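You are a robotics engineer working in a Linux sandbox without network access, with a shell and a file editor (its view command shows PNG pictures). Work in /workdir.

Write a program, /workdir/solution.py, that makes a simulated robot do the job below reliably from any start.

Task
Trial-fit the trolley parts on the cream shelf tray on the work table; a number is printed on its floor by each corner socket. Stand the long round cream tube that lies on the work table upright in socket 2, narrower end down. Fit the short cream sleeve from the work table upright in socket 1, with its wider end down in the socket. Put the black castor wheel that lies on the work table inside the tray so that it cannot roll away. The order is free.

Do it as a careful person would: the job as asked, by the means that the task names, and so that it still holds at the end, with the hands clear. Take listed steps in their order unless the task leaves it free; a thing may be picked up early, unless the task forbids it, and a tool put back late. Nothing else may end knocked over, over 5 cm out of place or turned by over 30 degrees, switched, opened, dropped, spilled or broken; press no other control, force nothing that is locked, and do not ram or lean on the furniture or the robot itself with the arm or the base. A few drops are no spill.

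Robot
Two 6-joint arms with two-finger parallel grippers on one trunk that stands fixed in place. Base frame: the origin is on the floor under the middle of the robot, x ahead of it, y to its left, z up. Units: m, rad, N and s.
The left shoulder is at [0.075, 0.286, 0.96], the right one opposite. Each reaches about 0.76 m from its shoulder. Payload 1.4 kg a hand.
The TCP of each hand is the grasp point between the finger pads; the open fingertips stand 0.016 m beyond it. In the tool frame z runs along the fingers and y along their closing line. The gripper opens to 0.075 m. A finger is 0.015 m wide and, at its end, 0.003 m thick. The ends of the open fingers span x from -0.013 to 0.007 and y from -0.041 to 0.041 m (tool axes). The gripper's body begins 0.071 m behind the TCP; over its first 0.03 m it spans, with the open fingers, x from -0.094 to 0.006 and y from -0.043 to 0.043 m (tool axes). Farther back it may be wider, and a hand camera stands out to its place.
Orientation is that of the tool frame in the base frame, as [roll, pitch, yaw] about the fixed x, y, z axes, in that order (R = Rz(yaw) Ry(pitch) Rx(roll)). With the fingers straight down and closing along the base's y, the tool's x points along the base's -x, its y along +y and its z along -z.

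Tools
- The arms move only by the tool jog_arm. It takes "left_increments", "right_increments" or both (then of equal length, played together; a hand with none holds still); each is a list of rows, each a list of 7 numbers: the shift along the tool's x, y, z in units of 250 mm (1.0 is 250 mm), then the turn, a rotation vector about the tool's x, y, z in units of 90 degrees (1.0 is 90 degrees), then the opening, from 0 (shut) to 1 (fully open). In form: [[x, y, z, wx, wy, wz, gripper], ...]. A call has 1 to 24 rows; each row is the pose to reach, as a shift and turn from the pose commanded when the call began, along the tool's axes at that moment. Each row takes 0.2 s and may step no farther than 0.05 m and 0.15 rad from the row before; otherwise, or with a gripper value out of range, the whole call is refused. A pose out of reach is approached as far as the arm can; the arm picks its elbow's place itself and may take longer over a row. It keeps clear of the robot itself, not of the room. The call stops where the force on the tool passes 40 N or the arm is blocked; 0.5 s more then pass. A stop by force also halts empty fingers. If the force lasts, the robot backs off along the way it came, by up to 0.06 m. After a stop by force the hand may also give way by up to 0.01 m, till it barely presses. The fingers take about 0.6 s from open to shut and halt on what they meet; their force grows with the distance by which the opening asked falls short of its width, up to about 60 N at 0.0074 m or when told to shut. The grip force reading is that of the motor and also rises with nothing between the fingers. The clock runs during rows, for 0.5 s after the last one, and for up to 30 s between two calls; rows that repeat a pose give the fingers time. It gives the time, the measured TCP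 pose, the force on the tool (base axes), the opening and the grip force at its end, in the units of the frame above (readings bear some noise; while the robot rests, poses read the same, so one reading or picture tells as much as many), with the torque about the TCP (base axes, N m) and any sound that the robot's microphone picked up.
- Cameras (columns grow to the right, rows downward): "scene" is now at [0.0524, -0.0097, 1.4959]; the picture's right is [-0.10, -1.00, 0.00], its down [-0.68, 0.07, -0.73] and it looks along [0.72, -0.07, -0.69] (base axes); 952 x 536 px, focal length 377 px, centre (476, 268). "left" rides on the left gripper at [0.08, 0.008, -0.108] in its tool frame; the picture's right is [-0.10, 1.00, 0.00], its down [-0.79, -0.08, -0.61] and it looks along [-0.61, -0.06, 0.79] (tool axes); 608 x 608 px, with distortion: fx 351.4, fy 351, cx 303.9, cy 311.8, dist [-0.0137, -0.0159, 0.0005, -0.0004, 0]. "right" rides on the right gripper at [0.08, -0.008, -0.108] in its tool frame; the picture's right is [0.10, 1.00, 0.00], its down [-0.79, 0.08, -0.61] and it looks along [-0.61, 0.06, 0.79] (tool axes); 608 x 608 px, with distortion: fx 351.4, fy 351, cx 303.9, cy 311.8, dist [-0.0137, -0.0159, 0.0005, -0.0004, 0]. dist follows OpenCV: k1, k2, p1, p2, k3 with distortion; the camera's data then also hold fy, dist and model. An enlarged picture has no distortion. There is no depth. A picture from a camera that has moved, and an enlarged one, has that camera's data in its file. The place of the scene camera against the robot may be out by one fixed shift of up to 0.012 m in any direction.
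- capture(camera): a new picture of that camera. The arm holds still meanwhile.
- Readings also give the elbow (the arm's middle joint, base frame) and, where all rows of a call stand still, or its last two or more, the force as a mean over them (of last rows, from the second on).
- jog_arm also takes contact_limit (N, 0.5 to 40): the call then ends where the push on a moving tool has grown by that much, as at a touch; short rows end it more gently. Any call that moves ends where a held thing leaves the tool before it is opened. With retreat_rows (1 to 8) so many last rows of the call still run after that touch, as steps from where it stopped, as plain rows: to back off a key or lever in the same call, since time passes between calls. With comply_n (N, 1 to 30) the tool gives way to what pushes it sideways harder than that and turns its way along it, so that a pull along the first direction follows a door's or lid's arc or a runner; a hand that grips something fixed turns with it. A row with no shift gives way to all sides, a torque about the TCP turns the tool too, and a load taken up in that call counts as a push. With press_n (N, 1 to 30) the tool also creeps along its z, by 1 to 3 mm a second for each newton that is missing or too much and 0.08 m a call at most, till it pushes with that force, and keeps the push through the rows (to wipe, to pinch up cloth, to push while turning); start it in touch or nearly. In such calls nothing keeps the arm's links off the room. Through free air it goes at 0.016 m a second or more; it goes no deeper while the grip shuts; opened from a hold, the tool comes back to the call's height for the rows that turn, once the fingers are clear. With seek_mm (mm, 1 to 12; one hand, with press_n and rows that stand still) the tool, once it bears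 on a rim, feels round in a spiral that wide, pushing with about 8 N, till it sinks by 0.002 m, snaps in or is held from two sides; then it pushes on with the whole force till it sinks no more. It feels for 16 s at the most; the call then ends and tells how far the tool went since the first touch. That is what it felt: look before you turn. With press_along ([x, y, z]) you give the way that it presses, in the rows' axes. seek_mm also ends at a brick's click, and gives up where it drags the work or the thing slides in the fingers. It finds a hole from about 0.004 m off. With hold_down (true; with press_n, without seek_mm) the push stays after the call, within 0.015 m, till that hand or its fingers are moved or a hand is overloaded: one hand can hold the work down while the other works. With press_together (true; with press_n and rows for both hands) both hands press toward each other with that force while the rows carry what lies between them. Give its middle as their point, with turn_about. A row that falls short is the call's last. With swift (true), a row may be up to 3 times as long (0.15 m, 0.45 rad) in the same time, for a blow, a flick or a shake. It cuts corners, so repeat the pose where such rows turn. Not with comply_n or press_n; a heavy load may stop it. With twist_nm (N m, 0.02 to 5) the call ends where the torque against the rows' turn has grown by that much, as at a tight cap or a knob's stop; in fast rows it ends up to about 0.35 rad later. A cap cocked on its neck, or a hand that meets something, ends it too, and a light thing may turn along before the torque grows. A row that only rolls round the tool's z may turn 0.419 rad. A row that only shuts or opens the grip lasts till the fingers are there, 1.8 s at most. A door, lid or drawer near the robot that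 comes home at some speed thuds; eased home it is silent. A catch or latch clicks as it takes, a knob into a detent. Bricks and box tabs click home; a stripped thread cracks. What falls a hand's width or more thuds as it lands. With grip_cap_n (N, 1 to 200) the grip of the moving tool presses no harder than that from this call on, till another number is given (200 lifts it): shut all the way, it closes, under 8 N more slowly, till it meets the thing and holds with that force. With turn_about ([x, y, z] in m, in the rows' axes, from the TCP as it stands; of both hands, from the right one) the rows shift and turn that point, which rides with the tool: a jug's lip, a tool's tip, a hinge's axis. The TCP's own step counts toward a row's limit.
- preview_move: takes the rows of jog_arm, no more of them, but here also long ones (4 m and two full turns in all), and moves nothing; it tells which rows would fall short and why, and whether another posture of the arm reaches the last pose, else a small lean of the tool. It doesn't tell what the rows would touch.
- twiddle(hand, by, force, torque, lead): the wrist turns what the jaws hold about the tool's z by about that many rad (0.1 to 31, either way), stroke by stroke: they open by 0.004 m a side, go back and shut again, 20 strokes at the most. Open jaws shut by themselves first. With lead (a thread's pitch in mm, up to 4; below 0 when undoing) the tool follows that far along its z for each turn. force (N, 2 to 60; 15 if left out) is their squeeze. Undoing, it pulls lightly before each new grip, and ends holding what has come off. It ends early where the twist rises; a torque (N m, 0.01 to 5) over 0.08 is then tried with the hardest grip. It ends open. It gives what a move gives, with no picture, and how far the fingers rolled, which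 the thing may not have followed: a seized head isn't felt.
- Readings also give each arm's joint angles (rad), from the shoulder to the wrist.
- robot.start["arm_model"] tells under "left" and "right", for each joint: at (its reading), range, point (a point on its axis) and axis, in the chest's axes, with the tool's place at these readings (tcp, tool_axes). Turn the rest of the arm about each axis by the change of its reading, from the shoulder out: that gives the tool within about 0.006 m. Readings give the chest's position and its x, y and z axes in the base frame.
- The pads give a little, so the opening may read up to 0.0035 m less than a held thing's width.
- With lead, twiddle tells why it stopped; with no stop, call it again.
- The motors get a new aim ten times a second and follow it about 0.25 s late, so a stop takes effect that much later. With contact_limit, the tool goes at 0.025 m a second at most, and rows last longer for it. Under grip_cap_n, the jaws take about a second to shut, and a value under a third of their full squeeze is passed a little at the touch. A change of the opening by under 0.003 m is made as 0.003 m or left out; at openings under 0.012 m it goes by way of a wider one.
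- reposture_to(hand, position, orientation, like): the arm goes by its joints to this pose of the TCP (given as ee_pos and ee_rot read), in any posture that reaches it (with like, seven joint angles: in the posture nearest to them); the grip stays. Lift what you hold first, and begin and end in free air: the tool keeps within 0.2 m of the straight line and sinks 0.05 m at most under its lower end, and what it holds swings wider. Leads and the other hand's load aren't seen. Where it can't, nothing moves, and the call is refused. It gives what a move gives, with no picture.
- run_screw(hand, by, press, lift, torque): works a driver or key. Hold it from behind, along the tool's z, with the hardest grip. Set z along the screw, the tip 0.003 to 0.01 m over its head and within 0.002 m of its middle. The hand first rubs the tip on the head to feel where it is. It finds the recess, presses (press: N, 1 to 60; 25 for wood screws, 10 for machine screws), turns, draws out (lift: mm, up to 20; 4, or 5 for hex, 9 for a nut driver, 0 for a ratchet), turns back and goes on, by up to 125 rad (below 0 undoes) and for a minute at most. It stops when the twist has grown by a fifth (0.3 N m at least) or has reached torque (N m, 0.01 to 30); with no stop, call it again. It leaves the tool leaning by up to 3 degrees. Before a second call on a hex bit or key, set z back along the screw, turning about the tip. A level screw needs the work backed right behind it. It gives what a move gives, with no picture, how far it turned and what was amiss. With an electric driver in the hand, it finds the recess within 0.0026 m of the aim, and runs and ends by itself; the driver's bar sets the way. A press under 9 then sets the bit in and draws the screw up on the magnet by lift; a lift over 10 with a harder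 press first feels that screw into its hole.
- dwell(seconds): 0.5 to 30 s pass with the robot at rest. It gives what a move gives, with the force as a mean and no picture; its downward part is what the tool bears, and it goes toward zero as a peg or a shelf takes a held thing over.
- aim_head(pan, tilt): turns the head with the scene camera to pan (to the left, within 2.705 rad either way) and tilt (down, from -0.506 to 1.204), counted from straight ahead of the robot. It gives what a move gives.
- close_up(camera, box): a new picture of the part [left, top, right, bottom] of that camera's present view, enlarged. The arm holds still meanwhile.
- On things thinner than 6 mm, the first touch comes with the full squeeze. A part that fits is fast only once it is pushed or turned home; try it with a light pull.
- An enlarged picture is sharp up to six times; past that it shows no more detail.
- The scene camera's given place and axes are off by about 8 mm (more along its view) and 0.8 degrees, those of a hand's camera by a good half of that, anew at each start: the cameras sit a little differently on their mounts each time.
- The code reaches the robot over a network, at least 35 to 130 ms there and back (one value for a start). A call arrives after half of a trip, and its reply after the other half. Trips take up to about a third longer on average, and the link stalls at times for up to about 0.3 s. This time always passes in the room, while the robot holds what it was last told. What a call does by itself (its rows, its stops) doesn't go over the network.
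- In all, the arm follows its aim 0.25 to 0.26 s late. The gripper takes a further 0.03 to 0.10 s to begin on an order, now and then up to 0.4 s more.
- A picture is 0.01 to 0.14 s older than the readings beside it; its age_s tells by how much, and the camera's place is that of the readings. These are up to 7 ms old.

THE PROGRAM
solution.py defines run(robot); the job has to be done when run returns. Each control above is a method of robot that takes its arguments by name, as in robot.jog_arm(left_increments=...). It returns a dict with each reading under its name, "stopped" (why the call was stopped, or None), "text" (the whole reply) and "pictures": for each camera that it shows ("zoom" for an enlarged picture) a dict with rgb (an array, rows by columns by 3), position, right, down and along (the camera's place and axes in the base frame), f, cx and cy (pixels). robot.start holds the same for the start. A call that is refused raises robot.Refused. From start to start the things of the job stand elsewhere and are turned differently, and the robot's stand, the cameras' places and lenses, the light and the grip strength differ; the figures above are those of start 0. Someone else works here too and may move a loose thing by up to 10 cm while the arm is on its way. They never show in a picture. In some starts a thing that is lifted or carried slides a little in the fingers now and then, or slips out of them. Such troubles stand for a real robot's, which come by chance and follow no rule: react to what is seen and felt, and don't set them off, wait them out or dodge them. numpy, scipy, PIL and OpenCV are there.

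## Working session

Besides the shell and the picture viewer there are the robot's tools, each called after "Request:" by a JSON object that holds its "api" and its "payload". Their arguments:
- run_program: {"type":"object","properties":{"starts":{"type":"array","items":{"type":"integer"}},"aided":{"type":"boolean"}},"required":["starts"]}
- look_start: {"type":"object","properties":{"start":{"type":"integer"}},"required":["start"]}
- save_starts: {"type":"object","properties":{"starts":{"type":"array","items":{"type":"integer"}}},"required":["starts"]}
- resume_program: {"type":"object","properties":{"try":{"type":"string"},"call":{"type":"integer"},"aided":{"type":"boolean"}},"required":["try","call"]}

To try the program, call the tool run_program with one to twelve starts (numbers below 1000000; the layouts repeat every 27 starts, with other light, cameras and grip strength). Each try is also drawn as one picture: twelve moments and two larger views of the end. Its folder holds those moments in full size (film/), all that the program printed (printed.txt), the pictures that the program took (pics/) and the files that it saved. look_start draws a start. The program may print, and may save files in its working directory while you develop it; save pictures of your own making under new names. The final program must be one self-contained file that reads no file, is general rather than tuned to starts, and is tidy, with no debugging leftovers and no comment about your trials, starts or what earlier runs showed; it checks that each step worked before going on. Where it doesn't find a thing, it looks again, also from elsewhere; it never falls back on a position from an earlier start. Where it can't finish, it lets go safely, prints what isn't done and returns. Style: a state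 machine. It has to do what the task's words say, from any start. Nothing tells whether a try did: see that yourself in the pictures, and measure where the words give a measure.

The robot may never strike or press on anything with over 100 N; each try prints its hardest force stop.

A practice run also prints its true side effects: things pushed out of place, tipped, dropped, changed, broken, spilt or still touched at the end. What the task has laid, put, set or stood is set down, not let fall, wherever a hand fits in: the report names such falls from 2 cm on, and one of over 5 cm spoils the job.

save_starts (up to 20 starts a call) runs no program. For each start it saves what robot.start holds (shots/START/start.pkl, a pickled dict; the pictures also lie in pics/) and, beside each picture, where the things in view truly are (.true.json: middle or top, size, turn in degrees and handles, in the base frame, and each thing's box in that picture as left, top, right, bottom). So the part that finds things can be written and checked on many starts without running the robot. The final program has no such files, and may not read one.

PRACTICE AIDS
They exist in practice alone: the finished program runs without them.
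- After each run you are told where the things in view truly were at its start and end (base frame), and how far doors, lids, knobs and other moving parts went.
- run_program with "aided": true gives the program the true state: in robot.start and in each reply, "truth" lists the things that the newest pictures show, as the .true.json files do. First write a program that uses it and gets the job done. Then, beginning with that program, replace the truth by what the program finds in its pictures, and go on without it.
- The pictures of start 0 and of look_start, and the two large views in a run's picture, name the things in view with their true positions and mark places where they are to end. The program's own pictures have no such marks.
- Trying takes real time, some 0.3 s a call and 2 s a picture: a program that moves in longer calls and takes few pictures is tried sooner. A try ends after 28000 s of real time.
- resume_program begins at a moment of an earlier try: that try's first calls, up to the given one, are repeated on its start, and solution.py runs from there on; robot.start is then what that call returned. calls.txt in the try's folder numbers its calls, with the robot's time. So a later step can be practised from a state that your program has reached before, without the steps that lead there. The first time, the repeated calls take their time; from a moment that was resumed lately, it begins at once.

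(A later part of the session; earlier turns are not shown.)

```bash
cd /workdir/dev; cat src/50_plan.py
```

```text
# ---------------------------------------------------------------- planning

APPROACH = 0.08  # the hand comes and goes along its fingers over this length
LIFT = 0.08
TRAY_GAP = 0.06


def grasp_table(*rows):
    """Rows of: height on the part's axis, how far that lies beyond the TCP, tilt, cost, whether fit for the socket."""
    return np.array([(height, beyond, np.radians(tilt), cost, fits)
                     for height, beyond, tilts, cost, fits in rows for tilt in tilts])


GRASPS = {
    POST: grasp_table((0.064, 0, (66, 70), 0, True),
                      (0.08, 0, (66, 78, 90, 105, 120, 132, -66, -78, -90, -105), 0.5, False),
                      (0.15, 0, (66, 78, 90, 105, 120, 132, -66, -78, -90, -105, -120), 0.2, False)),
    SLEEVE: grasp_table((0.047, 0.008, (35, 45), 0, True), (0.047, 0.008, (54,), 0.2, True),
                        (0.047, 0.008, (8, 22), 0.6, True),
                        (0.02, 0, (75, 90, 105, 120, 135, 170, -75, -90, -105, -120), 0.3, False)),
    CASTOR: grasp_table((0, 0, (0, -15, 15), 0, True), (0, 0, (-30, 30), 0.3, True), (0, 0, (-45, 45, 55), 0.8, True)),
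}


def grasp_gap(shape):
    return min(2 * shape.radius + 0.028, FULL_GAP)


@dataclass
class Move:
    """One grip, and where it takes the thing. `hold` is the tool's pose in the frame of that thing."""
    arm: int
    grasp: int
    part: Body
    target: Body
    hold_at_part: Body
    hold_at_target: Body
    fits: bool


class Places:
    """Many places of one part, with the cost of holding it there by each arm in each grasp."""

    def __init__(self, shape, origins, headings, lean, obstacles, need, extra=0.0, upward=LIFT, spins=None, failed=()):
        self.shape, self.origins = shape, np.reshape(origins, (-1, 3))
        self.frames = leaning(np.zeros(len(self.origins)) + headings, lean)
        if spins is None:
            spins = circle(24 if np.sin(lean) < 0.2 else 2)
        heights, beyond, tilts, costs, _ = GRASPS[shape].T
        self.hold_axes = pointing(spins, tilts[:, None])
        self.hold_points = heights[:, None, None] * UP - beyond[:, None, None] * self.hold_axes[..., 2]
        palm = placed(HAND_BALLS[:, :3], self.hold_points[:, 0], self.hold_axes[:, 0])
        clear = (shape.distance(palm) - HAND_BALLS[:, 3]).min(1) > 0.002
        axes = self.frames[:, None, None] @ self.hold_axes
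        tcp = self.origins[:, None, None] + np.einsum("pij,gsj->pgsi", self.frames, self.hold_points)
        usable = np.nonzero((axes[..., 2, 2] < -0.3) & clear[:, None])
        cost = np.full((len(LINKAGES), *axes.shape[:3]), np.inf)
        for arm, linkage in enumerate(LINKAGES):
            cost[arm][usable] = strain(linkage, tcp[usable], axes[usable], grasp_gap(shape), obstacles, need, upward)
        for tool in failed:
            alike = np.abs(axes[..., 1] @ tool.rotation[:, 1]) * (axes[..., 2] @ tool.axis)
            cost += 1.5 * np.exp((alike - 1) / 0.08) * (norm(tcp - tool.origin) < 0.02)
        self.spin = cost.argmin(3).transpose(1, 0, 2)
        self.cost = cost.min(3).transpose(1, 0, 2) + costs + np.reshape(extra, (-1, 1, 1))

    def body(self, index):
        return Body(self.shape, self.origins[index], self.frames[index])

    def hold(self, index, arm, grasp):
        spin = self.spin[index, arm, grasp]
        return pose(self.hold_points[grasp, spin], self.hold_axes[grasp, spin])


def strain(linkage, tcp, axes, gap, obstacles, need, upward):
    """Cost of working at each tool pose; infinite where slack or room fall short of `need`."""
    cost = np.full(len(tcp), np.inf)
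    joints, slack = linkage.solve(tcp, axes)
    index = np.flatnonzero(slack > need)
    tcp, axes, joints, slack = tcp[index], axes[index], joints[index], slack[index]
    back = tcp - APPROACH * axes[..., 2]
    nearby = np.minimum(linkage.solve(back, axes)[1], linkage.solve(tcp + upward * UP, axes)[1])
    slack = np.minimum(slack, nearby + 0.008)
    room = np.min([hand_room(point, axes, gap, obstacles) for point in (tcp, (2 * tcp + back) / 3, back)], 0)
    awkward = 0.2 * (joints[:, 4] - np.pi / 2) ** 2 + 0.05 * joints[:, 5] ** 2 + 3 * axes[:, 2, 1] ** 2
    value = 0.015 / np.maximum(slack, 1e-3) + np.exp(-np.minimum(room, 0.05) / 0.008) + awkward
    cost[index] = np.where((slack > need) & (room > need - 0.014), value, np.inf)
    return cost


class Planner:
    """Finds how to bring a part to its goal, setting it down on the way where one grasp or arm can't do it."""
    NEED, NEED_AHEAD, NEED_AT_WORST = 0.016, 0.024, 0.008

    def __init__(self, scene, failed=()):
        self.scene, self.failed = scene, failed
        self.free = cv2.distanceTransform(scene.bare.astype(np.uint8), cv2.DIST_L2, 5) * CELL

    def resting_places(self, shape, lean, in_tray_only=False):
        """Places all over the table and the tray's floor where the part has room to lie."""
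        spots = np.array(list(itertools.product(np.arange(0.18, 0.75, 0.035), np.arange(-0.63, 0.64, 0.035))))
        headings = circle(24 if shape is POST else 12 if lean > 0.1 else 1)
        spots, headings = np.repeat(spots, len(headings), 0), np.tile(headings, len(spots))
        tray, origins = self.scene.tray, at_height(spots, rest_height(shape, lean))
        origins[:, 2] += ground_under(tray, origins)
        balls = placed(shape.spine, origins, leaning(headings, lean))
        outline = Tray().outline(tray.local(balls))
        others = self.scene.others(shape)
        around = [np.abs(outline - Tray.WALL) - 0.02, room_around(at_height(balls[..., :2], 0.87), []),
                  sample(self.free, (balls[..., :2] - GRID[0, 0]) / CELL) - 0.02]
        around += [body.distance(balls) - body.shape.bulge for body in others[1:]]
        room = np.min(around, 0).min(1) - shape.radius - shape.bulge
        keep = (room > 0.012) & ((outline[:, 0] < 0) | (not in_tray_only))
        extra = 2 * np.exp(-room / 0.015) + 1.5 * norm(origins - self.scene.parts[shape].origin)
        if in_tray_only:
            extra += sum(np.exp(-norm(origins - self.scene.socket(n).origin) / 0.1) for n in SOCKET_NUMBER.values())
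        if shape is SLEEVE and lean > 0:
            extra += 2
        return Places(shape, origins[keep], headings[keep], lean, others, self.NEED_AHEAD, extra[keep])

    def starts(self, shape, need):
        """The part where it is. A castor is taken beside its stem: across the tread, or by the faces if on its wheels."""
        part = self.scene.parts[shape]
        heading, lean, spins = part.heading, part.lean, None
        if shape is CASTOR and np.sin(lean) > 0.2:
            spins = np.add.outer([0, np.pi], [0, -0.3, 0.3]).ravel()
            if lean > 1.1:
                heading, lean = heading + np.pi / 2, 0
        return Places(shape, part.origin, heading, lean, self.scene.others(shape), need, spins=spins, failed=self.failed)

    def goals(self, shape, need, tray=None):
        """Where the part is to end, with the tray as it stands or at another place."""
        if shape is CASTOR:
            return self.resting_places(shape, 0, True)
        scene = self.scene.with_tray_at(tray or self.scene.tray)
        seat = seated(shape, scene.socket(SOCKET_NUMBER[shape])).origin
        places = Places(shape, seat, 0, 0, scene.others(shape), need, upward=0.06)
        places.cost += np.where(GRASPS[shape][:, -1] > 0, 0, np.inf)
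        return places

    def stages(self, shape):
        leans = {POST: (np.pi / 2,), SLEEVE: (0, np.pi / 2), CASTOR: (0,)}[shape]
        return [self.resting_places(shape, lean) for lean in leans]

    def can_fit(self, shape, need=NEED, tray=None):
        return np.isfinite(self.goals(shape, need, tray).cost).any()

    def next_move(self, shape):
        """The first move of the shortest sequence that brings the part to its goal, or None."""
        goals, stages = self.goals(shape, self.NEED), None
        for need in (self.NEED, self.NEED_AT_WORST):
            here = self.starts(shape, need)
            targets = [(goals, goals.cost)]
            for depth in range(3):
                onward = [cost.min(0, initial=np.inf) for _, cost in targets]
                totals = np.array(onward) + here.cost[0]
                if np.isfinite(totals).any():
                    group, arm, grasp = np.unravel_index(totals.argmin(), totals.shape)
                    places, cost = targets[group]
                    index = cost[:, arm, grasp].argmin()
                    return Move(arm, grasp, here.body(0), places.body(index), here.hold(0, arm, grasp),
                                places.hold(index, arm, grasp), depth == 0 and shape is not CASTOR)
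                stages = stages or self.stages(shape)
                targets = [(places, places.cost + (places.cost + np.min(onward, 0)).min((1, 2), keepdims=True))
                           for places in stages]
        return None

    def put_aside(self, move):
        """The same move, but ending at the best place where the part can be set down; None if there is none."""
        options = [(cost, index, places) for places in self.stages(move.part.shape)
                   for index, cost in enumerate(places.cost[:, move.arm, move.grasp]) if np.isfinite(cost)]
        if not options:
            return None
        _, index, places = min(options, key=lambda option: option[0])
        return replace(move, target=places.body(index), fits=False,
                       hold_at_target=places.hold(index, move.arm, move.grasp))

    def tray_room(self, tray):
        """Clearance of the tray at some place from the robot's stand and from the parts that lie beside it."""
        loose = [body for body in self.scene.parts.values() if not self.scene.rides(body)]
        gaps = [tray.shape.outline(tray.local(body.world(body.shape.spine))).min() - body.shape.radius for body in loose]
        return min([room_around(tray.world(Tray.WALLS), []).min(), *gaps]) - Tray.BOSS

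    def slide_into_reach(self, shapes):
        """The least slide of the tray after which these tubes, or else the first of them, can be fitted; or None."""
        tray, options = self.scene.tray, []
        for x, y, turn in itertools.product(np.arange(-20, 9) * 0.01, np.arange(-4, 5) * 0.03, np.arange(-3, 4) * 0.13):
            target = tray.moved([x, y, 0], turn_about(2, turn))
            not_bare = sample(self.free, (target.world(Tray.WALLS)[None, :, :2] - GRID[0, 0]) / CELL) < Tray.BOSS
            options.append((np.hypot(x, y) + 0.45 * abs(turn) + 0.003 * not_bare.sum(), target))
        options.sort(key=lambda option: option[0])
        for wanted, spare, most_cost in ((shapes, 0.01, 0.13), (shapes[:1], 0.01, 0.25), (shapes[:1], 0.002, np.inf)):
            for cost, target in options:
                if cost < most_cost and all(self.can_fit(shape, self.NEED + spare, target) for shape in wanted):
                    move = self.slide_to(target)
                    if move:
                        return move
        return None

    def slide_to(self, target):
        """The move that slides the tray to a place by one of its walls, or None."""
        tray, holds, costs = self.scene.tray, [], []
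        if min(self.tray_room(tray.toward(target, share)) for share in (0.5, 1)) < min(self.tray_room(tray), 0) - 0.001:
            return None
        for normal, side, along, flip, tilt, lean in itertools.product(
                (0, 1), (-1, 1), (0, -0.05, 0.05, -0.1, 0.1), (0, np.pi), (0, -0.3, 0.3), (0, -0.2, 0.2)):
            place = side * (Tray.CORNERS[2, normal] + Tray.WALL) * np.eye(3)[normal] + along * np.eye(3)[1 - normal]
            holds.append(pose(place - 0.007 * UP, pointing((1 - normal) * np.pi / 2 + flip, tilt) @ turn_about(0, lean)))
            off_line = norm(np.cross(tray.rotation @ place, unit(target.origin - tray.origin)))
            costs.append(12 * off_line + abs(tilt) + 3 * abs(lean))
        costs = np.tile(costs, (len(LINKAGES), 1))
        for scene in (self.scene, self.scene.with_tray_at(target)):
            tcp = scene.tray.world(np.array([hold.origin for hold in holds]))
            axes = scene.tray.rotation @ np.array([hold.rotation for hold in holds])
            obstacles = [scene.tray.moved(-UP), *scene.parts.values()]
            costs += [strain(linkage, tcp, axes, TRAY_GAP, obstacles, self.NEED_AHEAD, 0.06) for linkage in LINKAGES]
            costs += sum(3 * np.exp(-norm(tcp - tool.origin) / 0.05) for tool in self.failed)
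        arm, index = np.unravel_index(costs.argmin(), costs.shape)
        return Move(arm, 0, tray, target, holds[index], holds[index], False) if np.isfinite(costs.min()) else None
```

```bash
cd /workdir/dev; cat src/60_arm.py
```

```text
# ---------------------------------------------------------------- moving and looking with one arm

MOST_SKEW = 0.22
RUN_UPS = (0.04, 0.03, 0.02)
LEAST_SLACK = 0.014


class Trouble(Exception):
    """A step didn't go as planned."""


class Blocked(Trouble):
    """Something stopped the arm."""


class Arm:
    """One arm. Its hand is turned from its readings by `skew`, which is learnt from things of known direction."""

    def __init__(self, robot, linkage):
        self.robot, self.linkage, self.name = robot, linkage, linkage.name
        self.readings = robot.start
        self.skew = np.eye(3)
        self.opening = self.width
        self.held = None  # the part in the fingers, in the tool frame
        self.height_error = 0.0  # how much higher than the survey the readings had it when it was picked up
        picture = robot.start["pictures"][self.name]
        self.camera = View(picture).camera.inside(self.reading)
        self.calibrated, self.last_view = False, None
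        self.calibrate(picture)

    @property
    def width(self):
        return self.readings[f"{self.name}_width"]

    @property
    def reading(self):
        turn = Rotation.from_euler("xyz", self.readings[f"{self.name}_ee_rot"])
        return pose(self.readings[f"{self.name}_ee_pos"], turn.as_matrix())

    @property
    def tool(self):
        return pose(np.zeros(3), self.skew).carried_by(self.reading)

    def as_read(self, tool):
        return pose(tool.origin, tool.rotation @ self.skew.T)

    def slack(self, tool):
        return self.linkage.solve(tool.origin, self.as_read(tool).rotation)[1]

    def calibrate(self, picture):
        """Find the camera's true place on the hand from the outline of the open fingers."""
        view = View(picture)
        view.shift_frame(view.camera, self.camera)
        guesses = [Body(Fingers(self.width), d * view.axes[2], np.eye(3)) for d in (0, -0.007, 0.007, -0.014, 0.014)]
        fingers = best_of([locate([view], guesses, 0.018, 0.006, 0.006, tries=3, grain=0.001)], 0.65)
        if fingers:
            self.camera, self.calibrated = self.camera.inside(fingers), True
        log("calib", self.name, fingers and (mm(fingers.origin), round(fingers.quality, 2)))  #DBG

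    def follow(self, poses):
        """Pass through poses, given as the readings would show them."""
        start = self.reading
        grip = float(np.clip(self.opening / FULL_GAP, 0, 1))
        for first in range(0, len(poses), 24):
            steps = [place.inside(start) for place in poses[first:first + 24]]
            rows = [[*(step.origin / 0.25).tolist(), *(turn_vector(step.rotation) * 2 / np.pi).tolist(), grip]
                    for step in steps]
            self.readings = self.robot.jog_arm(**{f"{self.name}_increments": rows})
            log("   jog", len(rows), mm(poses[first + len(steps) - 1].origin - start.origin), "miss", mm(self.reading.origin - poses[first + len(steps) - 1].origin), self.readings[self.name + "_contact_force"], lvl=2)  #DBG
            if self.held and self.width < self.held.shape.radius:
                shape, self.held = self.held.shape, None
                raise Trouble(f"the {shape.name} left the fingers")
            if self.readings["stopped"]:
                raise Blocked(f"the {self.name} arm was stopped: {self.readings['stopped']}")
            start = poses[first + len(steps) - 1]
            if "out of reach" in self.readings["text"]: log("SHORT", self.readings["text"].split("out of reach")[1][:200].split("\n")[0])  #DBG
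            if norm(self.reading.origin - start.origin) > 0.05:
                raise Trouble(f"the {self.name} hand fell short of its way")

    def line_to(self, tool, pace=0.012):
        start, end = self.reading, self.as_read(tool)
        count = int(max(norm(end.origin - start.origin) / pace, norm(start.turn_to(end)) / 0.06)) + 1
        return [start.toward(end, share) for share in (*(np.arange(1, count + 1) / count), 1.0)]

    def glide(self, tool, pace=0.012):
        """Go straight to a pose and come to rest."""
        self.follow(self.line_to(tool, pace))

    def come_down(self, tool, beyond=0.0):
        """Reach a pose, or go `beyond` it, in one descent, which takes up the joints' friction alike each time."""
        rise = next((h for h in RUN_UPS if self.slack(tool.moved(h * UP)) > LEAST_SLACK), RUN_UPS[-1])
        heights = [*np.linspace(rise, -beyond, round((rise + beyond) / 0.005) + 1)[1:], -beyond]
        self.follow(self.line_to(tool.moved(rise * UP)) + [self.as_read(tool.moved(h * UP)) for h in heights])

    def lower(self, depth, most_lag):
        """Go down by `depth`, or until the hand lags too far behind its orders. Returns that lag."""
        top, gone, lag = self.tool.origin[2], 0.0, 0.0
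        while gone < depth - 0.0025 and lag < most_lag:
            step, before = min(depth - gone, 0.008), gone
            self.shift(-step * UP, 0.003)
            gone = top - self.tool.origin[2]
            lag = max(lag + step - (gone - before), 0)
            log("   lower", mm([depth, gone, lag]), lvl=2)  #DBG
        return lag

    def press(self, force):
        """Push straight down and ease off. Each joint is sent as far past its place as that force bends it back."""
        here = self.reading
        joints = self.linkage.solve(here.origin, here.rotation)[0]
        levers = (self.linkage.forward(joints + 1e-5 * np.eye(6))[0] - here.origin)[:, 2] / 1e-5
        shares = np.concatenate([np.arange(1, 11) / 10, [1, 1, 1], np.arange(9, -1, -1) / 10, [0]])
        tcp, axes, _ = self.linkage.forward(joints - shares[:, None] * force * levers / JOINT_STIFFNESS)
        tcp[-2:] -= 0.004 * UP
        self.follow([pose(*frame) for frame in zip(tcp, axes)])

    def settle(self, tool, within=0.003, pace=0.012):
        """Glide to a pose and make up for what the soft joints leave. Corrections that only press are taken back."""
        self.glide(tool, pace)
        misses = [tool.origin - self.tool.origin]
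        while norm(misses[-1]) > within and len(misses) < 3:
            self.glide(tool, pace)
            misses.append(tool.origin - self.tool.origin)
        if len(misses) == 3 and norm(misses[2] - misses[0]) < 0.3 * norm(misses[0]):
            self.shift(-misses[0] - misses[1])

    def shift(self, by, pace=0.012):
        self.glide(self.tool.moved(by), pace)

    def travel(self, tool, obstacles):
        held = self.held and self.held.carried_by(pose(np.zeros(3), self.skew))
        way = route(self.linkage, self.reading, self.as_read(tool), max(self.width, self.opening), obstacles, held)
        if way is None:
            raise Trouble(f"the {self.name} arm has no clear way")
        self.follow(way)

    def set_opening(self, opening):
        self.opening = opening
        self.follow([self.reading])

    def look(self):
        picture = self.robot.capture(camera=self.name)["pictures"][self.name]
        if not self.calibrated and self.opening > 0:
            self.calibrate(picture)
        self.last_view = HandView(picture, self.camera, self.width)
        return self.last_view

    def look_closely(self, view, place):
        """An enlarged picture around a place in the base frame."""
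        point = self.tool.local(place)
        half = 0.03 * view.pixels_per_metre(point)
        middle = np.clip(view.project(point), half, view.size - half - 1)
        reply = self.robot.close_up(camera=self.name, box=[int(v) for v in (*(middle - half), *(middle + half))])
        return HandView(reply["pictures"]["zoom"], self.camera, self.width)

    def sight(self, view, body, reach, blockers=(), close=None):
        """Find a thing whose direction is known near where it is expected, and learn the skew from it."""
        tool = self.tool
        expected = body.inside(tool)
        blockers = [self.held] * bool(self.held) + [other.inside(tool) for other in blockers]
        wide = reach > 0.02
        across = np.linalg.svd(expected.axis[None])[2][1:]
        turns = [turn_by(np.array(pair) @ across) for pair in itertools.product((0, -0.08, 0.08)[:1 + 2 * wide], repeat=2)]
        about = expected.world(np.clip(expected.local(np.zeros(3))[2], 0, getattr(body.shape, "length", 0)) * UP)
        guesses = [expected.moved(depth * reach * unit(about - view.eye), turn, about)
                   for turn in turns for depth in (0, -0.25, 0.25, -0.5, 0.5)]
        found = locate([view], guesses, reach, 0.01, 0.06, blockers, tries=6 if wide else 3)
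        snap(view, [found], blockers)  #DBG
        log("  sight", type(body.shape).__name__, found and (round(found.quality, 2), mm(found.origin - expected.origin), deg(np.cross(expected.axis, found.axis))))  #DBG
        if not found or found.quality < SEEN - 0.05:
            return None
        if close:
            found = sharpened([close], found, blockers)
            snap(close, [found], blockers)  #DBG
        skew = self.skew @ turn_onto(found.axis, expected.axis)
        if norm(turn_vector(skew)) > MOST_SKEW:
            return None
        if body.shape is not CASTOR:
            self.skew = skew
        return Body(body.shape, self.tool.world(found.origin), body.rotation, found.support)

    def check_held(self, view, blockers=(), close=None):
        """Measure how a tube sits in the fingers, searching more widely if it has slid. False if it can't be made out."""
        blockers = [other.inside(self.tool) for other in blockers]
        slack = (0.005, 0.002, 0.005), (0.02, 0.06, 0.02)
        found = fit([view], self.held, *slack, blockers, WINDOWS[2:])
        if found.quality < SURE:
            guesses = [self.held.moved(0, turn_about(1, turn), np.zeros(3)) for turn in np.arange(-6, 7) * 0.07]
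            found = best_of([found, locate([view], guesses, 0.03, *slack, blockers)])
        snap(view, [found], blockers)  #DBG
        log("  held", found and (round(found.quality, 2), mm(found.origin), deg(np.cross(self.held.axis, found.axis))), self.width)  #DBG
        if not found or found.quality < SEEN:
            return False
        self.held = sharpened([close, view], found, blockers) if close else found
        return True

    def share_in_view(self, body, tool):
        """How much of a thing's outline the camera would see from a tool pose, even if it lay a little elsewhere."""
        view, near = self.last_view, body.inside(tool)
        shifts = 0.012 * np.vstack([np.eye(3), -np.eye(3)])
        return np.mean([len(visible_edges(view, near.moved(shift), [self.held])[0]) for shift in shifts])

    def depth_in(self, socket):
        """How deep the held tube is seen to stand in its socket, or None if that can't be made out."""
        view = self.look()
        close = self.look_closely(view, socket.origin)
        near = socket.inside(self.tool)
        _dump(view, close, near, self.held, true_depth(self.held.shape))  #DBG
        upright = self.held.moved(0, turn_onto(self.held.axis, near.axis), np.zeros(3))
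        self.held = fit([close, view], upright, 0.002, 0.003, [near], WINDOWS[1:3] + FINE_WINDOWS)
        rotation = turn_onto(near.axis, self.held.axis) @ near.rotation
        guesses = [Body(socket.shape, self.held.world(depth * UP), rotation) for depth in np.arange(0.008, 0.022, 0.001)]
        found = best_of((fit([close], guess, 0.001, 0.03, [self.held], FINE_WINDOWS) for guess in guesses), 0.3)
        snap(close, [found], [self.held])  #DBG
        log("  depth", found and (round(found.quality, 2), mm(self.held.local(found.origin))), "by readings", mm(self.held.local(near.origin)), "true", true_depth(self.held.shape))  #DBG
        mouth = found and self.held.local(found.origin)
        return mouth[2] if found and norm(mouth[:2]) < 0.003 else None

    def pose_for(self, target, hold):
        """The tool pose near `hold` on the target that puts the held part on the target."""
        axes = hold.carried_by(target).rotation
        axes = turn_onto(axes @ self.held.axis, target.axis) @ axes
        return pose(target.origin - axes @ self.held.origin, axes)
```

```bash
cd /workdir/dev; cat src/70_job.py; cat devtail.py
```

```text
# ---------------------------------------------------------------- the job

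ORDER = (CASTOR, SLEEVE, POST)
HEAD_POSES = ((0.0, 0.92), (0.45, 1.05), (-0.45, 1.05), (0.0, 1.15))
HOVER = 0.009  # a tube is lined up at this height over its socket
ENTRY_SHORT, ENTRY_LEANS = 0.002, (0.06, 0.04, 0.02, 0.0)
PUSHES = (14, 17, 20, 24, 28)
MAX_ROUNDS = 36


class State(Enum):
    SURVEY = auto()
    CHOOSE = auto()
    SLIDE_TRAY = auto()
    PICK = auto()
    CARRY_TO_SOCKET = auto()
    LINE_UP = auto()
    ENTER = auto()
    PUSH_HOME = auto()
    SET_DOWN = auto()
    RELEASE = auto()
    RECOVER = auto()
    FINISH = auto()
    END = auto()


class Job:
    """The state machine. Each state is a method that returns the next state."""

    def __init__(self, robot):
        self.robot = robot
        self.arms = [Arm(robot, linkage) for linkage in LINKAGES]
        self.surveyor = Surveyor(robot)
        self.arm = self.scene = self.move = self.socket = self.troubled = None
        self.tray_home = None  # where the tray stood before the robot shifted it
        self.expected = {}  # where each part was last seen or put
        self.placed = set()  # the parts that were set down at their goals or pushed home
        self.failed_grasps = []
        self.rounds = self.entries = self.slides_back = 0

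    def run(self):
        state = State.SURVEY
        while state is not State.END:
            log("==", state.name)  #DBG
            try:
                state = getattr(self, state.name.lower())()
            except (Trouble, self.robot.Refused) as trouble:
                print(f"{state.name.lower()}: {trouble}")
                log("TROUBLE", trouble)  #DBG
                self.troubled = state
                self.rounds += 1
                state = State.RECOVER if self.rounds < MAX_ROUNDS + 6 or self.arm.held else State.FINISH

    def obstacles(self, shape=None):
        if not self.scene:
            return [Body(Tray(), np.array([0.6, 0.0, RIM]), np.eye(3))]
        return [self.scene.tray] + [body for key, body in self.expected.items() if key is not shape]

    def is_at_goal(self, shape):
        part = self.scene.parts.get(shape)
        if not part:
            return False
        if shape is CASTOR:
            return Tray().outline(self.scene.tray.local(part.origin)) < -0.02 and part.origin[2] < FLOOR + 0.04
        off = part.origin - self.scene.socket(SOCKET_NUMBER[shape]).origin
        return norm(off[:2]) < 0.012 and off[2] < -0.006 and part.lean < 0.2

    def is_done(self, shape):
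        return shape in self.placed and self.is_at_goal(shape)

    def survey(self):
        """Swing the arms aside and find everything, from further head poses if need be."""
        self.rounds += 1
        for arm in self.arms:
            if norm(arm.reading.origin - arm.linkage.rest.origin) > 0.05:
                self.arm = arm
                arm.travel(arm.linkage.rest, self.obstacles())
        found, scene = {}, None
        for pan, tilt in HEAD_POSES:
            scene = self.surveyor.survey(pan, tilt, self.expected) or scene
            found = {**scene.parts, **found} if scene else found
            if len(found) == len(ORDER):
                break
        if not scene:
            return State.FINISH
        if not self.scene:
            self.tray_home = scene.tray
        elif norm(scene.tray.origin - self.scene.tray.origin) > 0.04:
            self.tray_home = self.tray_home.inside(self.scene.tray).carried_by(scene.tray)  # someone else moved it
        self.scene = replace(scene, parts=found)
        self.expected = {**{shape: self.expected[shape] for shape in self.placed}, **found}
        report(self)  #DBG
        return State.CHOOSE

    def choose(self):
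        """Take the next part that can be moved. The tray is slid into reach where need be, and back in the end."""
        planner = Planner(self.scene, self.failed_grasps)
        waiting = [shape for shape in ORDER if shape in self.scene.parts and not self.is_done(shape)]
        for index, shape in enumerate(waiting if self.rounds < MAX_ROUNDS else []):
            if shape is CASTOR or planner.can_fit(shape):
                self.move, state = planner.next_move(shape), State.PICK
            else:
                self.move, state = planner.slide_into_reach(waiting[index:]), State.SLIDE_TRAY
            if self.move:
                self.arm = self.arms[self.move.arm]
                log("move", shape.name, state.name, self.arm.name, GRASPS[shape][self.move.grasp].round(2), mm(self.move.target.origin), deg(self.move.part.turn_to(self.move.target)), self.move.fits)  #DBG
                return state
        tray, home = self.scene.tray, self.tray_home
        if self.slides_back < 3 and (norm(tray.origin - home.origin) > 0.03 or norm(tray.turn_to(home)) > 0.2):
            self.slides_back += 1
            self.move = next(filter(None, (planner.slide_to(tray.toward(home, share)) for share in (1, 0.7, 0.4))), None)
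            if self.move:
                self.arm = self.arms[self.move.arm]
                return State.SLIDE_TRAY
        return State.FINISH

    def slide_tray(self):
        """Pinch a wall of the tray and slide it over the table."""
        arm, tray = self.arm, self.scene.tray
        pinch = self.move.hold_at_part.carried_by(tray)
        log("slide", arm.name, mm(self.move.target.origin - tray.origin), deg(tray.turn_to(self.move.target)), "at", mm(pinch.origin))  #DBG
        self.failed_grasps.append(pinch)
        arm.opening = TRAY_GAP
        arm.travel(pinch.moved(0.06 * UP), self.obstacles())
        arm.settle(pinch.moved(0.035 * UP))
        arm.settle(pinch)
        arm.set_opening(0.0)
        log("  pinched", arm.width, mm(arm.tool.origin - pinch.origin))  #DBG
        if not 0.01 < arm.width < 0.026:
            raise Trouble("the fingers missed the tray's wall")
        goal = arm.tool.inside(tray).carried_by(self.move.target)
        self.scene = self.scene.with_tray_at(self.move.target)
        self.expected.update(self.scene.parts)
        arm.settle(goal, 0.004, 0.005)
        log("  left", mm(goal.origin - arm.tool.origin), deg(arm.tool.turn_to(goal)), arm.readings[arm.name + "_contact_force"])  #DBG
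        if norm(goal.origin - arm.tool.origin) < 0.015:
            self.failed_grasps.pop()
        arm.set_opening(TRAY_GAP)
        arm.shift(0.06 * UP)
        return State.SURVEY

    def approach(self, grasp):
        """Close in on the part under the hand's camera. Returns how far it lies from where the survey had it."""
        arm, shape, tray = self.arm, self.move.part.shape, self.scene.tray
        surveyed, error, reach = self.scene.parts[shape], np.zeros(3), 0.04
        arm.travel(grasp.moved(-APPROACH * grasp.axis), self.obstacles())
        for standoff in (APPROACH, 0.035, 0.0):
            within = 0.003 + 0.1 * standoff
            for attempt in range(3):
                if standoff < APPROACH or attempt:
                    arm.settle(grasp.moved(error - standoff * grasp.axis), within)
                part = arm.sight(arm.look(), surveyed.moved(error), reach, [tray.moved(error)])
                if not part or norm(part.origin - surveyed.origin) > 0.05:
                    raise Trouble(f"the {shape.name} isn't where it was seen")
                error, reach = part.origin - surveyed.origin, 0.015
                off = norm(grasp.origin + error - standoff * grasp.axis - arm.tool.origin)
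                log("  off", standoff, mm(grasp.moved(error - standoff * grasp.axis).inside(arm.tool).origin), deg(arm.tool.turn_to(grasp)))  #DBG
                if off < within * (1 + attempt / 2):
                    break
        if off > 0.008:
            raise Trouble(f"the hand doesn't get to the {shape.name}")
        return error

    def pick(self):
        """Grip the part and lift it, unless it stands in its socket and only needs the push."""
        arm, shape = self.arm, self.move.part.shape
        arm.opening = grasp_gap(shape)
        grasp = self.move.hold_at_part.carried_by(self.move.part)
        self.placed.discard(shape)
        self.failed_grasps.append(grasp)
        balls = hand_balls(arm.opening)
        lowest = (grasp.world(balls[:, :3])[:, 2] - balls[:, 3]).min()
        error = self.approach(grasp.moved(max(ground_under(self.scene.tray, grasp.origin) + 0.004 - lowest, 0) * UP))
        before = self.move.part.moved(error).inside(arm.tool)
        arm.set_opening(0.0)
        if not 2 * shape.radius - 0.011 < arm.width < 2 * shape.radius + 0.007:
            raise Trouble(f"the fingers missed the {shape.name}")
        arm.held = before.moved(-before.world(self.move.hold_at_part.origin)[1] * np.eye(3)[1])
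        arm.height_error = error[2]
        self.expected.pop(shape)
        if shape is not CASTOR and self.is_at_goal(shape):
            self.socket = self.scene.socket(SOCKET_NUMBER[shape]).moved(error)
            return State.PUSH_HOME
        arm.shift(LIFT * UP)
        self.failed_grasps.pop()
        if shape is not CASTOR:
            arm.check_held(arm.look())
        return State.CARRY_TO_SOCKET if self.move.fits else State.SET_DOWN

    def over_socket(self, height, back=0.0):
        tool = self.arm.pose_for(seated(self.arm.held.shape, self.socket, -height), self.move.hold_at_target)
        return tool.moved(-back * unit(tool.axis * FLAT))

    def foot_from_socket(self):
        return self.arm.held.carried_by(self.arm.tool).origin - self.socket.origin

    def is_in_socket(self):
        foot = self.foot_from_socket()
        return foot[2] < -0.005 and norm(foot[:2]) < 0.015

    def outward(self):
        return unit((self.socket.origin - self.arm.linkage.base) * FLAT)

    def entry_pose(self, height):
        """The tube leans away from the shoulder with its foot a little short, since a push slides the foot outward."""
        outward, foot = self.outward(), self.socket.origin + height * UP
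        tools = [self.over_socket(height).moved(-ENTRY_SHORT * outward, turn_by(lean * np.cross(UP, outward)), foot)
                 for lean in ENTRY_LEANS]
        return next((tool for tool in tools if self.arm.slack(tool.moved(RUN_UPS[1] * UP)) > LEAST_SLACK), tools[-1])

    def measure(self, reach):
        """See the tube and its socket in one picture."""
        arm, view = self.arm, self.arm.look()
        shape = arm.held.shape
        close = arm.look_closely(view, self.socket.origin + HOVER / 2 * UP) if reach < 0.02 else None
        if not arm.check_held(view, [self.socket], close):
            raise Trouble(f"the {shape.name} can't be made out in the fingers")
        socket = arm.sight(view, self.socket, reach, close=close)
        if not socket or norm(socket.origin - self.scene.socket(SOCKET_NUMBER[shape]).origin) > 0.05:
            raise Trouble("the socket isn't where it was seen")
        self.socket = socket
        log("  miss rtz", mm(np.array([self.outward(), np.cross(UP, self.outward()), UP]) @ self.foot_from_socket()), deg(np.cross(UP, arm.held.carried_by(arm.tool).axis)), "skew", deg(turn_vector(arm.skew)), arm.readings[arm.name + "_contact_force"])  #DBG

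    def carry_to_socket(self):
        """Bring the tube upright before its socket and find that with the hand's camera."""
        arm, shape = self.arm, self.arm.held.shape
        self.socket, self.entries = self.scene.socket(SOCKET_NUMBER[shape]), 0
        self.check_hold()
        spots = [self.over_socket(height, back) for height in (0.032, 0.042) for back in (0, 0.025, 0.05)]
        log("  spots", [(round(arm.share_in_view(self.socket, tool)), round(1000 * arm.slack(tool.moved(0.018 * UP)))) for tool in spots])  #DBG
        spot = max(spots, key=lambda tool: (min(arm.slack(tool.moved(0.018 * UP)), LEAST_SLACK),
                                            arm.share_in_view(self.socket, tool)))
        arm.travel(spot.moved(0.018 * UP), self.obstacles(shape))
        arm.settle(spot, 0.006)
        self.measure(0.04)
        return State.LINE_UP

    def check_hold(self):
        """The tube may have slid in the fingers, so that the hand couldn't take it all the way in."""
        arm, shape = self.arm, self.arm.held.shape
        socket = self.scene.socket(SOCKET_NUMBER[shape])
        tool = arm.pose_for(seated(shape, socket), self.move.hold_at_target)
        room = hand_room(tool.origin, tool.rotation, arm.width, self.obstacles(shape))
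        log("  hold", mm([arm.slack(tool), room]), mm(tool.origin - socket.origin))  #DBG
        if arm.slack(tool) < 0.008 or room < -0.003 or tool.origin[2] > RIM + 0.06:
            raise Trouble(f"the {shape.name} doesn't sit right in the fingers")

    def line_up(self):
        """Come down over the socket again and again, until the tube ends up where it is meant to."""
        for attempt in range(8):
            self.arm.come_down(self.entry_pose(HOVER if attempt else 2 * HOVER))
            self.measure(0.012)
            miss = self.foot_from_socket() + ENTRY_SHORT * self.outward()
            along, across = miss @ self.outward(), miss @ np.cross(UP, self.outward())
            if attempt and max(abs(across), abs(along) / 3) < 0.0005 + 0.00015 * attempt and miss[2] > 0.002:
                break
        self.check_hold()
        return State.ENTER

    def enter(self):
        """Lower the tube into the socket and set it upright there; if it stays on the rim, line it up anew."""
        arm = self.arm
        arm.come_down(self.entry_pose(HOVER), HOVER + SNUG_DEPTH + 0.002)
        log("  entered rtz", mm(np.array([self.outward(), np.cross(UP, self.outward()), UP]) @ self.foot_from_socket()), true_depth(arm.held.shape), arm.readings[arm.name + "_contact_force"])  #DBG
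        if not self.is_in_socket():
            arm.lower(self.foot_from_socket()[2] + SNUG_DEPTH, 0.005)
            log("  entered rtz", mm(np.array([self.outward(), np.cross(UP, self.outward()), UP]) @ self.foot_from_socket()), true_depth(arm.held.shape), arm.readings[arm.name + "_contact_force"])  #DBG
        if self.is_in_socket():
            arm.glide(self.over_socket(-SNUG_DEPTH - 0.002), 0.003)
            log("  upright rtz", mm(np.array([self.outward(), np.cross(UP, self.outward()), UP]) @ self.foot_from_socket()), true_depth(arm.held.shape), arm.readings[arm.name + "_contact_force"])  #DBG
            return State.PUSH_HOME
        self.entries += 1
        if self.entries > 5:
            raise Trouble(f"the {arm.held.shape.name} doesn't go into its socket")
        arm.shift(0.03 * UP)
        return State.LINE_UP

    def push_home(self):
        """Push the tube down, harder each time, until it is seen at the bottom of the socket."""
        arm, shape, before = self.arm, self.arm.held.shape, 0.0
        arm.depth_in(self.socket)  #DBG
        for force in PUSHES:
            was = arm.tool  #DBG
            with contextlib.suppress(Blocked):
                arm.press(force)
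            log("  pushed", force, mm(arm.tool.origin - was.origin), deg(turn_vector(arm.tool.rotation @ was.rotation.T)), arm.readings[arm.name + "_contact_force"])  #DBG
            depth = arm.depth_in(self.socket) or -self.foot_from_socket()[2] - 0.001
            if depth > SOCKET_DEPTH - 0.0005 or SOCKET_DEPTH - 0.0015 < depth < before + 0.0003:
                break
            before = depth
        else:
            print(f"The {shape.name} is {depth * 1000:.0f} mm deep in its socket and goes no further.")
        self.placed.add(shape)
        return State.RELEASE

    def set_down(self):
        """Lower the part until the ground has taken it."""
        arm, shape = self.arm, self.arm.held.shape
        target = self.move.target.moved(arm.height_error * UP)
        arm.travel(arm.pose_for(target, self.move.hold_at_target).moved(LIFT * UP), self.obstacles(shape))
        if shape is not CASTOR:
            arm.check_held(arm.look())
        down = arm.pose_for(target, self.move.hold_at_target)
        arm.come_down(down.moved(0.015 * UP))
        log("  above", mm(arm.tool.origin - down.origin), arm.readings[arm.name + "_contact_force"])  #DBG
        lag = arm.lower(arm.tool.origin[2] - down.origin[2] + 0.007, 0.012)
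        arm.shift(lag * UP)
        log("  down", mm(arm.tool.origin - down.origin), arm.readings[arm.name + "_contact_force"])  #DBG
        if shape is CASTOR:
            self.placed.add(shape)
        return State.RELEASE

    def release(self):
        arm = self.arm
        shape, arm.held = arm.held.shape, None
        self.expected[shape] = self.move.target
        arm.look()  #DBG
        log("  release", shape.name, true_of(shape))  #DBG
        arm.set_opening(grasp_gap(shape))
        arm.look()  #DBG
        log("  released", true_of(shape))  #DBG
        arm.shift(-APPROACH * arm.tool.axis)
        return State.SURVEY

    def recover(self):
        """Set down what is still held, or leave it in its socket; else open the hand and take it out of the way."""
        arm = self.arm
        if not arm.held:
            arm.skew = np.eye(3)
            arm.set_opening(max(arm.opening, 0.06))
            if arm.tool.origin[2] < RIM + 0.08:
                arm.shift(0.05 * (UP - arm.tool.axis))
            return State.SURVEY
        if self.troubled in (State.ENTER, State.PUSH_HOME) and self.is_in_socket():
            return State.RELEASE
        if self.troubled in (State.SET_DOWN, State.RECOVER):
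            with contextlib.suppress(Blocked, self.robot.Refused):
                arm.lower(arm.tool.origin[2] - TABLE, 0.025)
            return State.RELEASE
        arm.shift(0.05 * UP)
        aside = Planner(self.scene).put_aside(self.move)
        self.move = aside or replace(self.move, target=self.move.part, hold_at_target=self.move.hold_at_part)
        return State.SET_DOWN

    def finish(self):
        if not self.scene:
            print("Not done: the tray wasn't found.")
            return State.END
        undone = [shape.name for shape in ORDER if not self.is_done(shape)]
        print(f"Not done: {', '.join(undone)}." if undone else "All three parts are in place.")
        return State.END


def run(robot):
    Job(robot).run()


import time as _time, os as _os, traceback as _tb
_T={'truth':{}, 'n':0, 'calls':0,'t':0}
def mm(v): return (np.asarray(v)*1000).round(1).tolist()
def deg(v): return np.degrees(v).round(1).tolist()
def log(*a,lvl=1):
    with open('log.txt','a') as f: print(f"[{_T['calls']}]"+('' if lvl==1 else '.'),*a,file=f)
def true_of(shape):
    t=_T['truth'].get({CASTOR:'castor wheel',SLEEVE:'short sleeve',POST:'trolley post'}[shape],{})
    return t.get('pivot',t.get('centre')),t.get('tilt',t.get('axis'))
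def true_depth(shape):
    c,t=true_of(shape)
    return c and (round((RIM-c[2]+(0.17 if shape is POST else 0.0265))*1000,1),t,_T['truth'].get('shelf tray socket number %d'%SOCKET_NUMBER[shape],{}).get('top'))
def snap(view,bodies,blockers=()):
    im=cv2.resize(view.rgb[...,::-1].astype(np.uint8),None,fx=1.5,fy=1.5,interpolation=cv2.INTER_CUBIC)
    for b in bodies:
        if b:
            for p in visible_edges(view,b,blockers)[1]:
                cv2.circle(im,tuple(int(v) for v in np.round(((p+.5)*1.5-.5)*8)),6,(0,0,255),-1,cv2.LINE_AA,3)
    _os.makedirs('snap',exist_ok=True); _T['n']+=1
    cv2.imwrite(f"snap/{_T['calls']:03d}_{_T['n']%10}.jpg",im)
def report(job):
    sc=job.scene; T=_T['truth']
    log('tray',mm(sc.tray.origin),round(np.degrees(np.arctan2(sc.tray.rotation[1,0],sc.tray.rotation[0,0])),1),round(sc.tray.quality,2),sc.corners,"from home",mm(sc.tray.origin-job.tray_home.origin),deg(job.tray_home.turn_to(sc.tray)[2]),'true',T.get('shelf tray',{}).get('top'))
    for sh,nm in ((CASTOR,'castor wheel'),(SLEEVE,'short sleeve'),(POST,'trolley post')):
        b=sc.parts.get(sh); t=T.get(nm,{})
        if not b: log('  ',nm,'NOT FOUND',t); continue
        c=b.world(sh.spine).mean(0); tc=t.get('pivot',t.get('centre'))
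        log('  ',nm,mm(c),'q',round(b.quality,2),'lean',deg(b.lean),'head',deg(b.heading),'err',tc and mm(c-tc),t.get('tilt'),'DONE' if job.is_done(sh) else '', mm(b.origin-sc.socket(SOCKET_NUMBER[sh]).origin) if sh is not CASTOR else '')
class _R:
    def __init__(s,r): s._r=r; s.start=r.start; s.Refused=r.Refused
    def __getattr__(s,n):
        f=getattr(s._r,n)
        def g(**k):
            r=f(**k); _T['calls']+=1
            for t in r.get('truth',[]) or []: _T['truth'][t['name']]=t
            if r.get('stopped'): log('TEXT',r['text'][:600])
            return r
        return g
_run=run
def run(robot):
    try: _run(_R(robot))
    except Exception: print(_tb.format_exc()[-900:])
def _dump(view,close,near,held,truth):
    import pickle
    f=lambda v:dict(rgb=v.rgb.astype(np.uint8),position=v.eye,right=v.axes[0],down=v.axes[1],along=v.axes[2],f=v.focal[0],fy=v.focal[1],cx=v.centre[0]+.5,cy=v.centre[1]+.5,dist=v.dist,gap=v.gap)
    pickle.dump(dict(view=f(view),close=f(close),near=(near.origin,near.rotation,near.shape.corners[0]),held=(held.origin,held.rotation,held.shape.name),truth=truth),open(f"depth_{_T['calls']}.pkl",'wb'))
```

```bash
cd /workdir; cat dev/ed.py dev/lg.sh; ls runs | tail -8; dev/lg.sh 022_start13 'tray|DONE|post|sleeve \[|move|slide|NOT|TROUBLE|left|== ' 210 | tail -50
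```

```text
def sub(f,a,b):
    f='/workdir/dev/src/'+f; s=open(f).read(); assert s.count(a)==1,(f,s.count(a),a); open(f,'w').write(s.replace(a,b))
def block(f,a,b,new):
    f='/workdir/dev/src/'+f; s=open(f).read(); i=s.index(a); j=s.index(b,i+1) if b else len(s); open(f,'w').write(s[:i]+new+s[j:])
#!/bin/bash
# lg.sh RUN PATTERN
grep -v '\]\.' /workdir/runs/$1/log.txt | grep -E "${2:-.}" | cut -c1-${3:-170}
021_start2
021_start24
021_start9
022_start10
022_start13
022_start16
022_start18
022_start24
[242] == SET_DOWN
[251] == RELEASE
[255] == SURVEY
[269] tray [471.1, 8.2, 805.0] -88.2 0.75 {3: 0, 4: 1, 1: 2, 2: 3} from home [-97.7, -31.7, 0.0] 1.1 true [0.458, 0.007, 0.771]
[269]    castor wheel [343.3, -59.2, 791.9] q 0.86 lean 2.7 head 171.0 err [15.3, 0.8, -0.1] None DONE 
[269]    short sleeve [726.9, -149.0, 810.2] q 0.63 lean 1.8 head -11.5 err [13.9, 2.0, -0.8] 0 DONE [-0.1, 0.1, -21.8]
[269]    trolley post [426.9, 80.6, 787.3] q 0.73 lean 90.0 head 14.7 err [12.9, 0.6, -0.7] 90  [-453.3, -143.5, -17.8]
[269] == CHOOSE
[269] move long tube PICK left [0.06 0.   1.22 0.   1.  ] [715.8, 181.0, 785.0] [11.5, -89.4, -11.5] True
[269] == PICK
[283] == CARRY_TO_SOCKET
[287] == LINE_UP
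[293] == ENTER
[295] == PUSH_HOME
[300] == RELEASE
[304] == SURVEY
[317] tray [471.5, 7.7, 805.0] -88.3 0.68 {3: 0, 4: 1, 1: 2, 2: 3} from home [-97.3, -32.1, 0.0] 1.0 true [0.458, 0.007, 0.771]
[317]    castor wheel [343.5, -59.4, 791.8] q 0.85 lean 2.6 head 171.1 err [15.5, 0.6, -0.2] None DONE 
[317]    short sleeve [727.7, -150.0, 809.6] q 0.63 lean 1.3 head -15.5 err [14.7, 2.0, -1.4] 0 DONE [0.9, -0.0, -22.4]
[317]    trolley post [714.7, 179.5, 957.6] q 0.78 lean 0.2 head 15.0 err [10.7, 1.5, 1.6] 0 DONE [-2.4, -0.6, -17.4]
[317] == CHOOSE
[317] == SLIDE_TRAY
[317] slide right [97.3, 32.1, 0.0] [-0.0, 0.0, -1.0] at [376.6, -168.4, 798.0]
[326]   left [1.8, -4.8, -0.6] [-0.9, -0.8, -1.0] [-6.1, -0.4, 1.7]
[328] == SURVEY
[361] tray [557.8, 49.9, 805.0] -86.9 0.7 {3: 0, 4: 1, 1: 2, 2: 3} from home [-11.0, 10.0, 0.0] 2.4 true [0.545, 0.049, 0.771]
[361]    castor wheel [430.5, -20.5, 794.5] q 0.76 lean 4.3 head 135.0 err [13.5, 0.5, 2.5] None DONE 
[361]    short sleeve [861.7, -106.0, 776.1] q 0.67 lean 88.4 head -7.4 err [58.7, -3.0, -34.9] 0  [18.6, -1.1, -29.7]
[361]    trolley post [796.9, 227.6, 954.9] q 0.75 lean 1.3 head 17.3 err [10.9, 1.6, -1.1] 0 DONE [-5.3, -1.6, -20.1]
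[361] == CHOOSE
[361] move short sleeve SLIDE_TRAY right [0.05 0.01 0.61 0.   1.  ] [457.8, 19.9, 805.0] [0.0, 0.0, 0.0] False
[361] == SLIDE_TRAY
[361] slide right [-100.0, -30.0, 0.0] [0.0, 0.0, 0.0] at [467.3, -128.5, 798.0]
[371]   left [0.4, -0.7, 0.1] [-0.4, 0.1, 0.7] [2.8, 0.7, -2.5]
[373] == SURVEY
[392] tray [462.6, 20.2, 805.0] -87.9 0.66 {3: 0, 4: 1, 1: 2, 2: 3} from home [-106.2, -19.7, 0.0] 1.4 true [0.45, 0.019, 0.771]
[392]    castor wheel [334.6, -47.6, 793.6] q 0.77 lean 4.8 head 145.0 err [14.6, 0.4, 1.6] None DONE 
[392]    short sleeve [718.7, -135.6, 810.7] q 0.61 lean 1.6 head -14.3 err [13.7, 1.4, -0.3] 0 DONE [-0.5, 0.2, -21.3]
[392]    trolley post [704.8, 193.7, 955.0] q 0.77 lean 0.9 head 17.1 err [10.8, 1.7, -1.0] 0 DONE [-4.2, -1.2, -19.9]
[392] == CHOOSE
[392] == SLIDE_TRAY
[392] slide right [106.2, 19.7, 0.0] [-0.0, 0.0, -1.4] at [369.0, -156.7, 798.0]
[401]   left [4.4, -5.3, -0.4] [-1.0, -1.0, -1.6] [-5.4, -0.6, 2.3]
[403] == SURVEY
[422] tray [552.8, 52.4, 805.0] -86.2 0.73 {3: 0, 4: 1, 1: 2, 2: 3} from home [-16.0, 12.5, 0.0] 3.1 true [0.54, 0.051, 0.771]
[422]    castor wheel [427.9, -18.4, 792.0] q 0.74 lean 3.7 head -178.2 err [15.9, 0.6, -0.0] None DONE 
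[422]    short sleeve [812.7, -95.7, 811.4] q 0.73 lean 1.8 head -7.0 err [12.7, 2.3, 0.4] 0 DONE [-1.3, 0.2, -20.6]
[422]    trolley post [789.9, 233.0, 955.2] q 0.84 lean 1.0 head 17.6 err [10.9, 1.0, -0.8] 0 DONE [-4.4, -1.4, -19.8]
[422] == CHOOSE
[422] == FINISH
```

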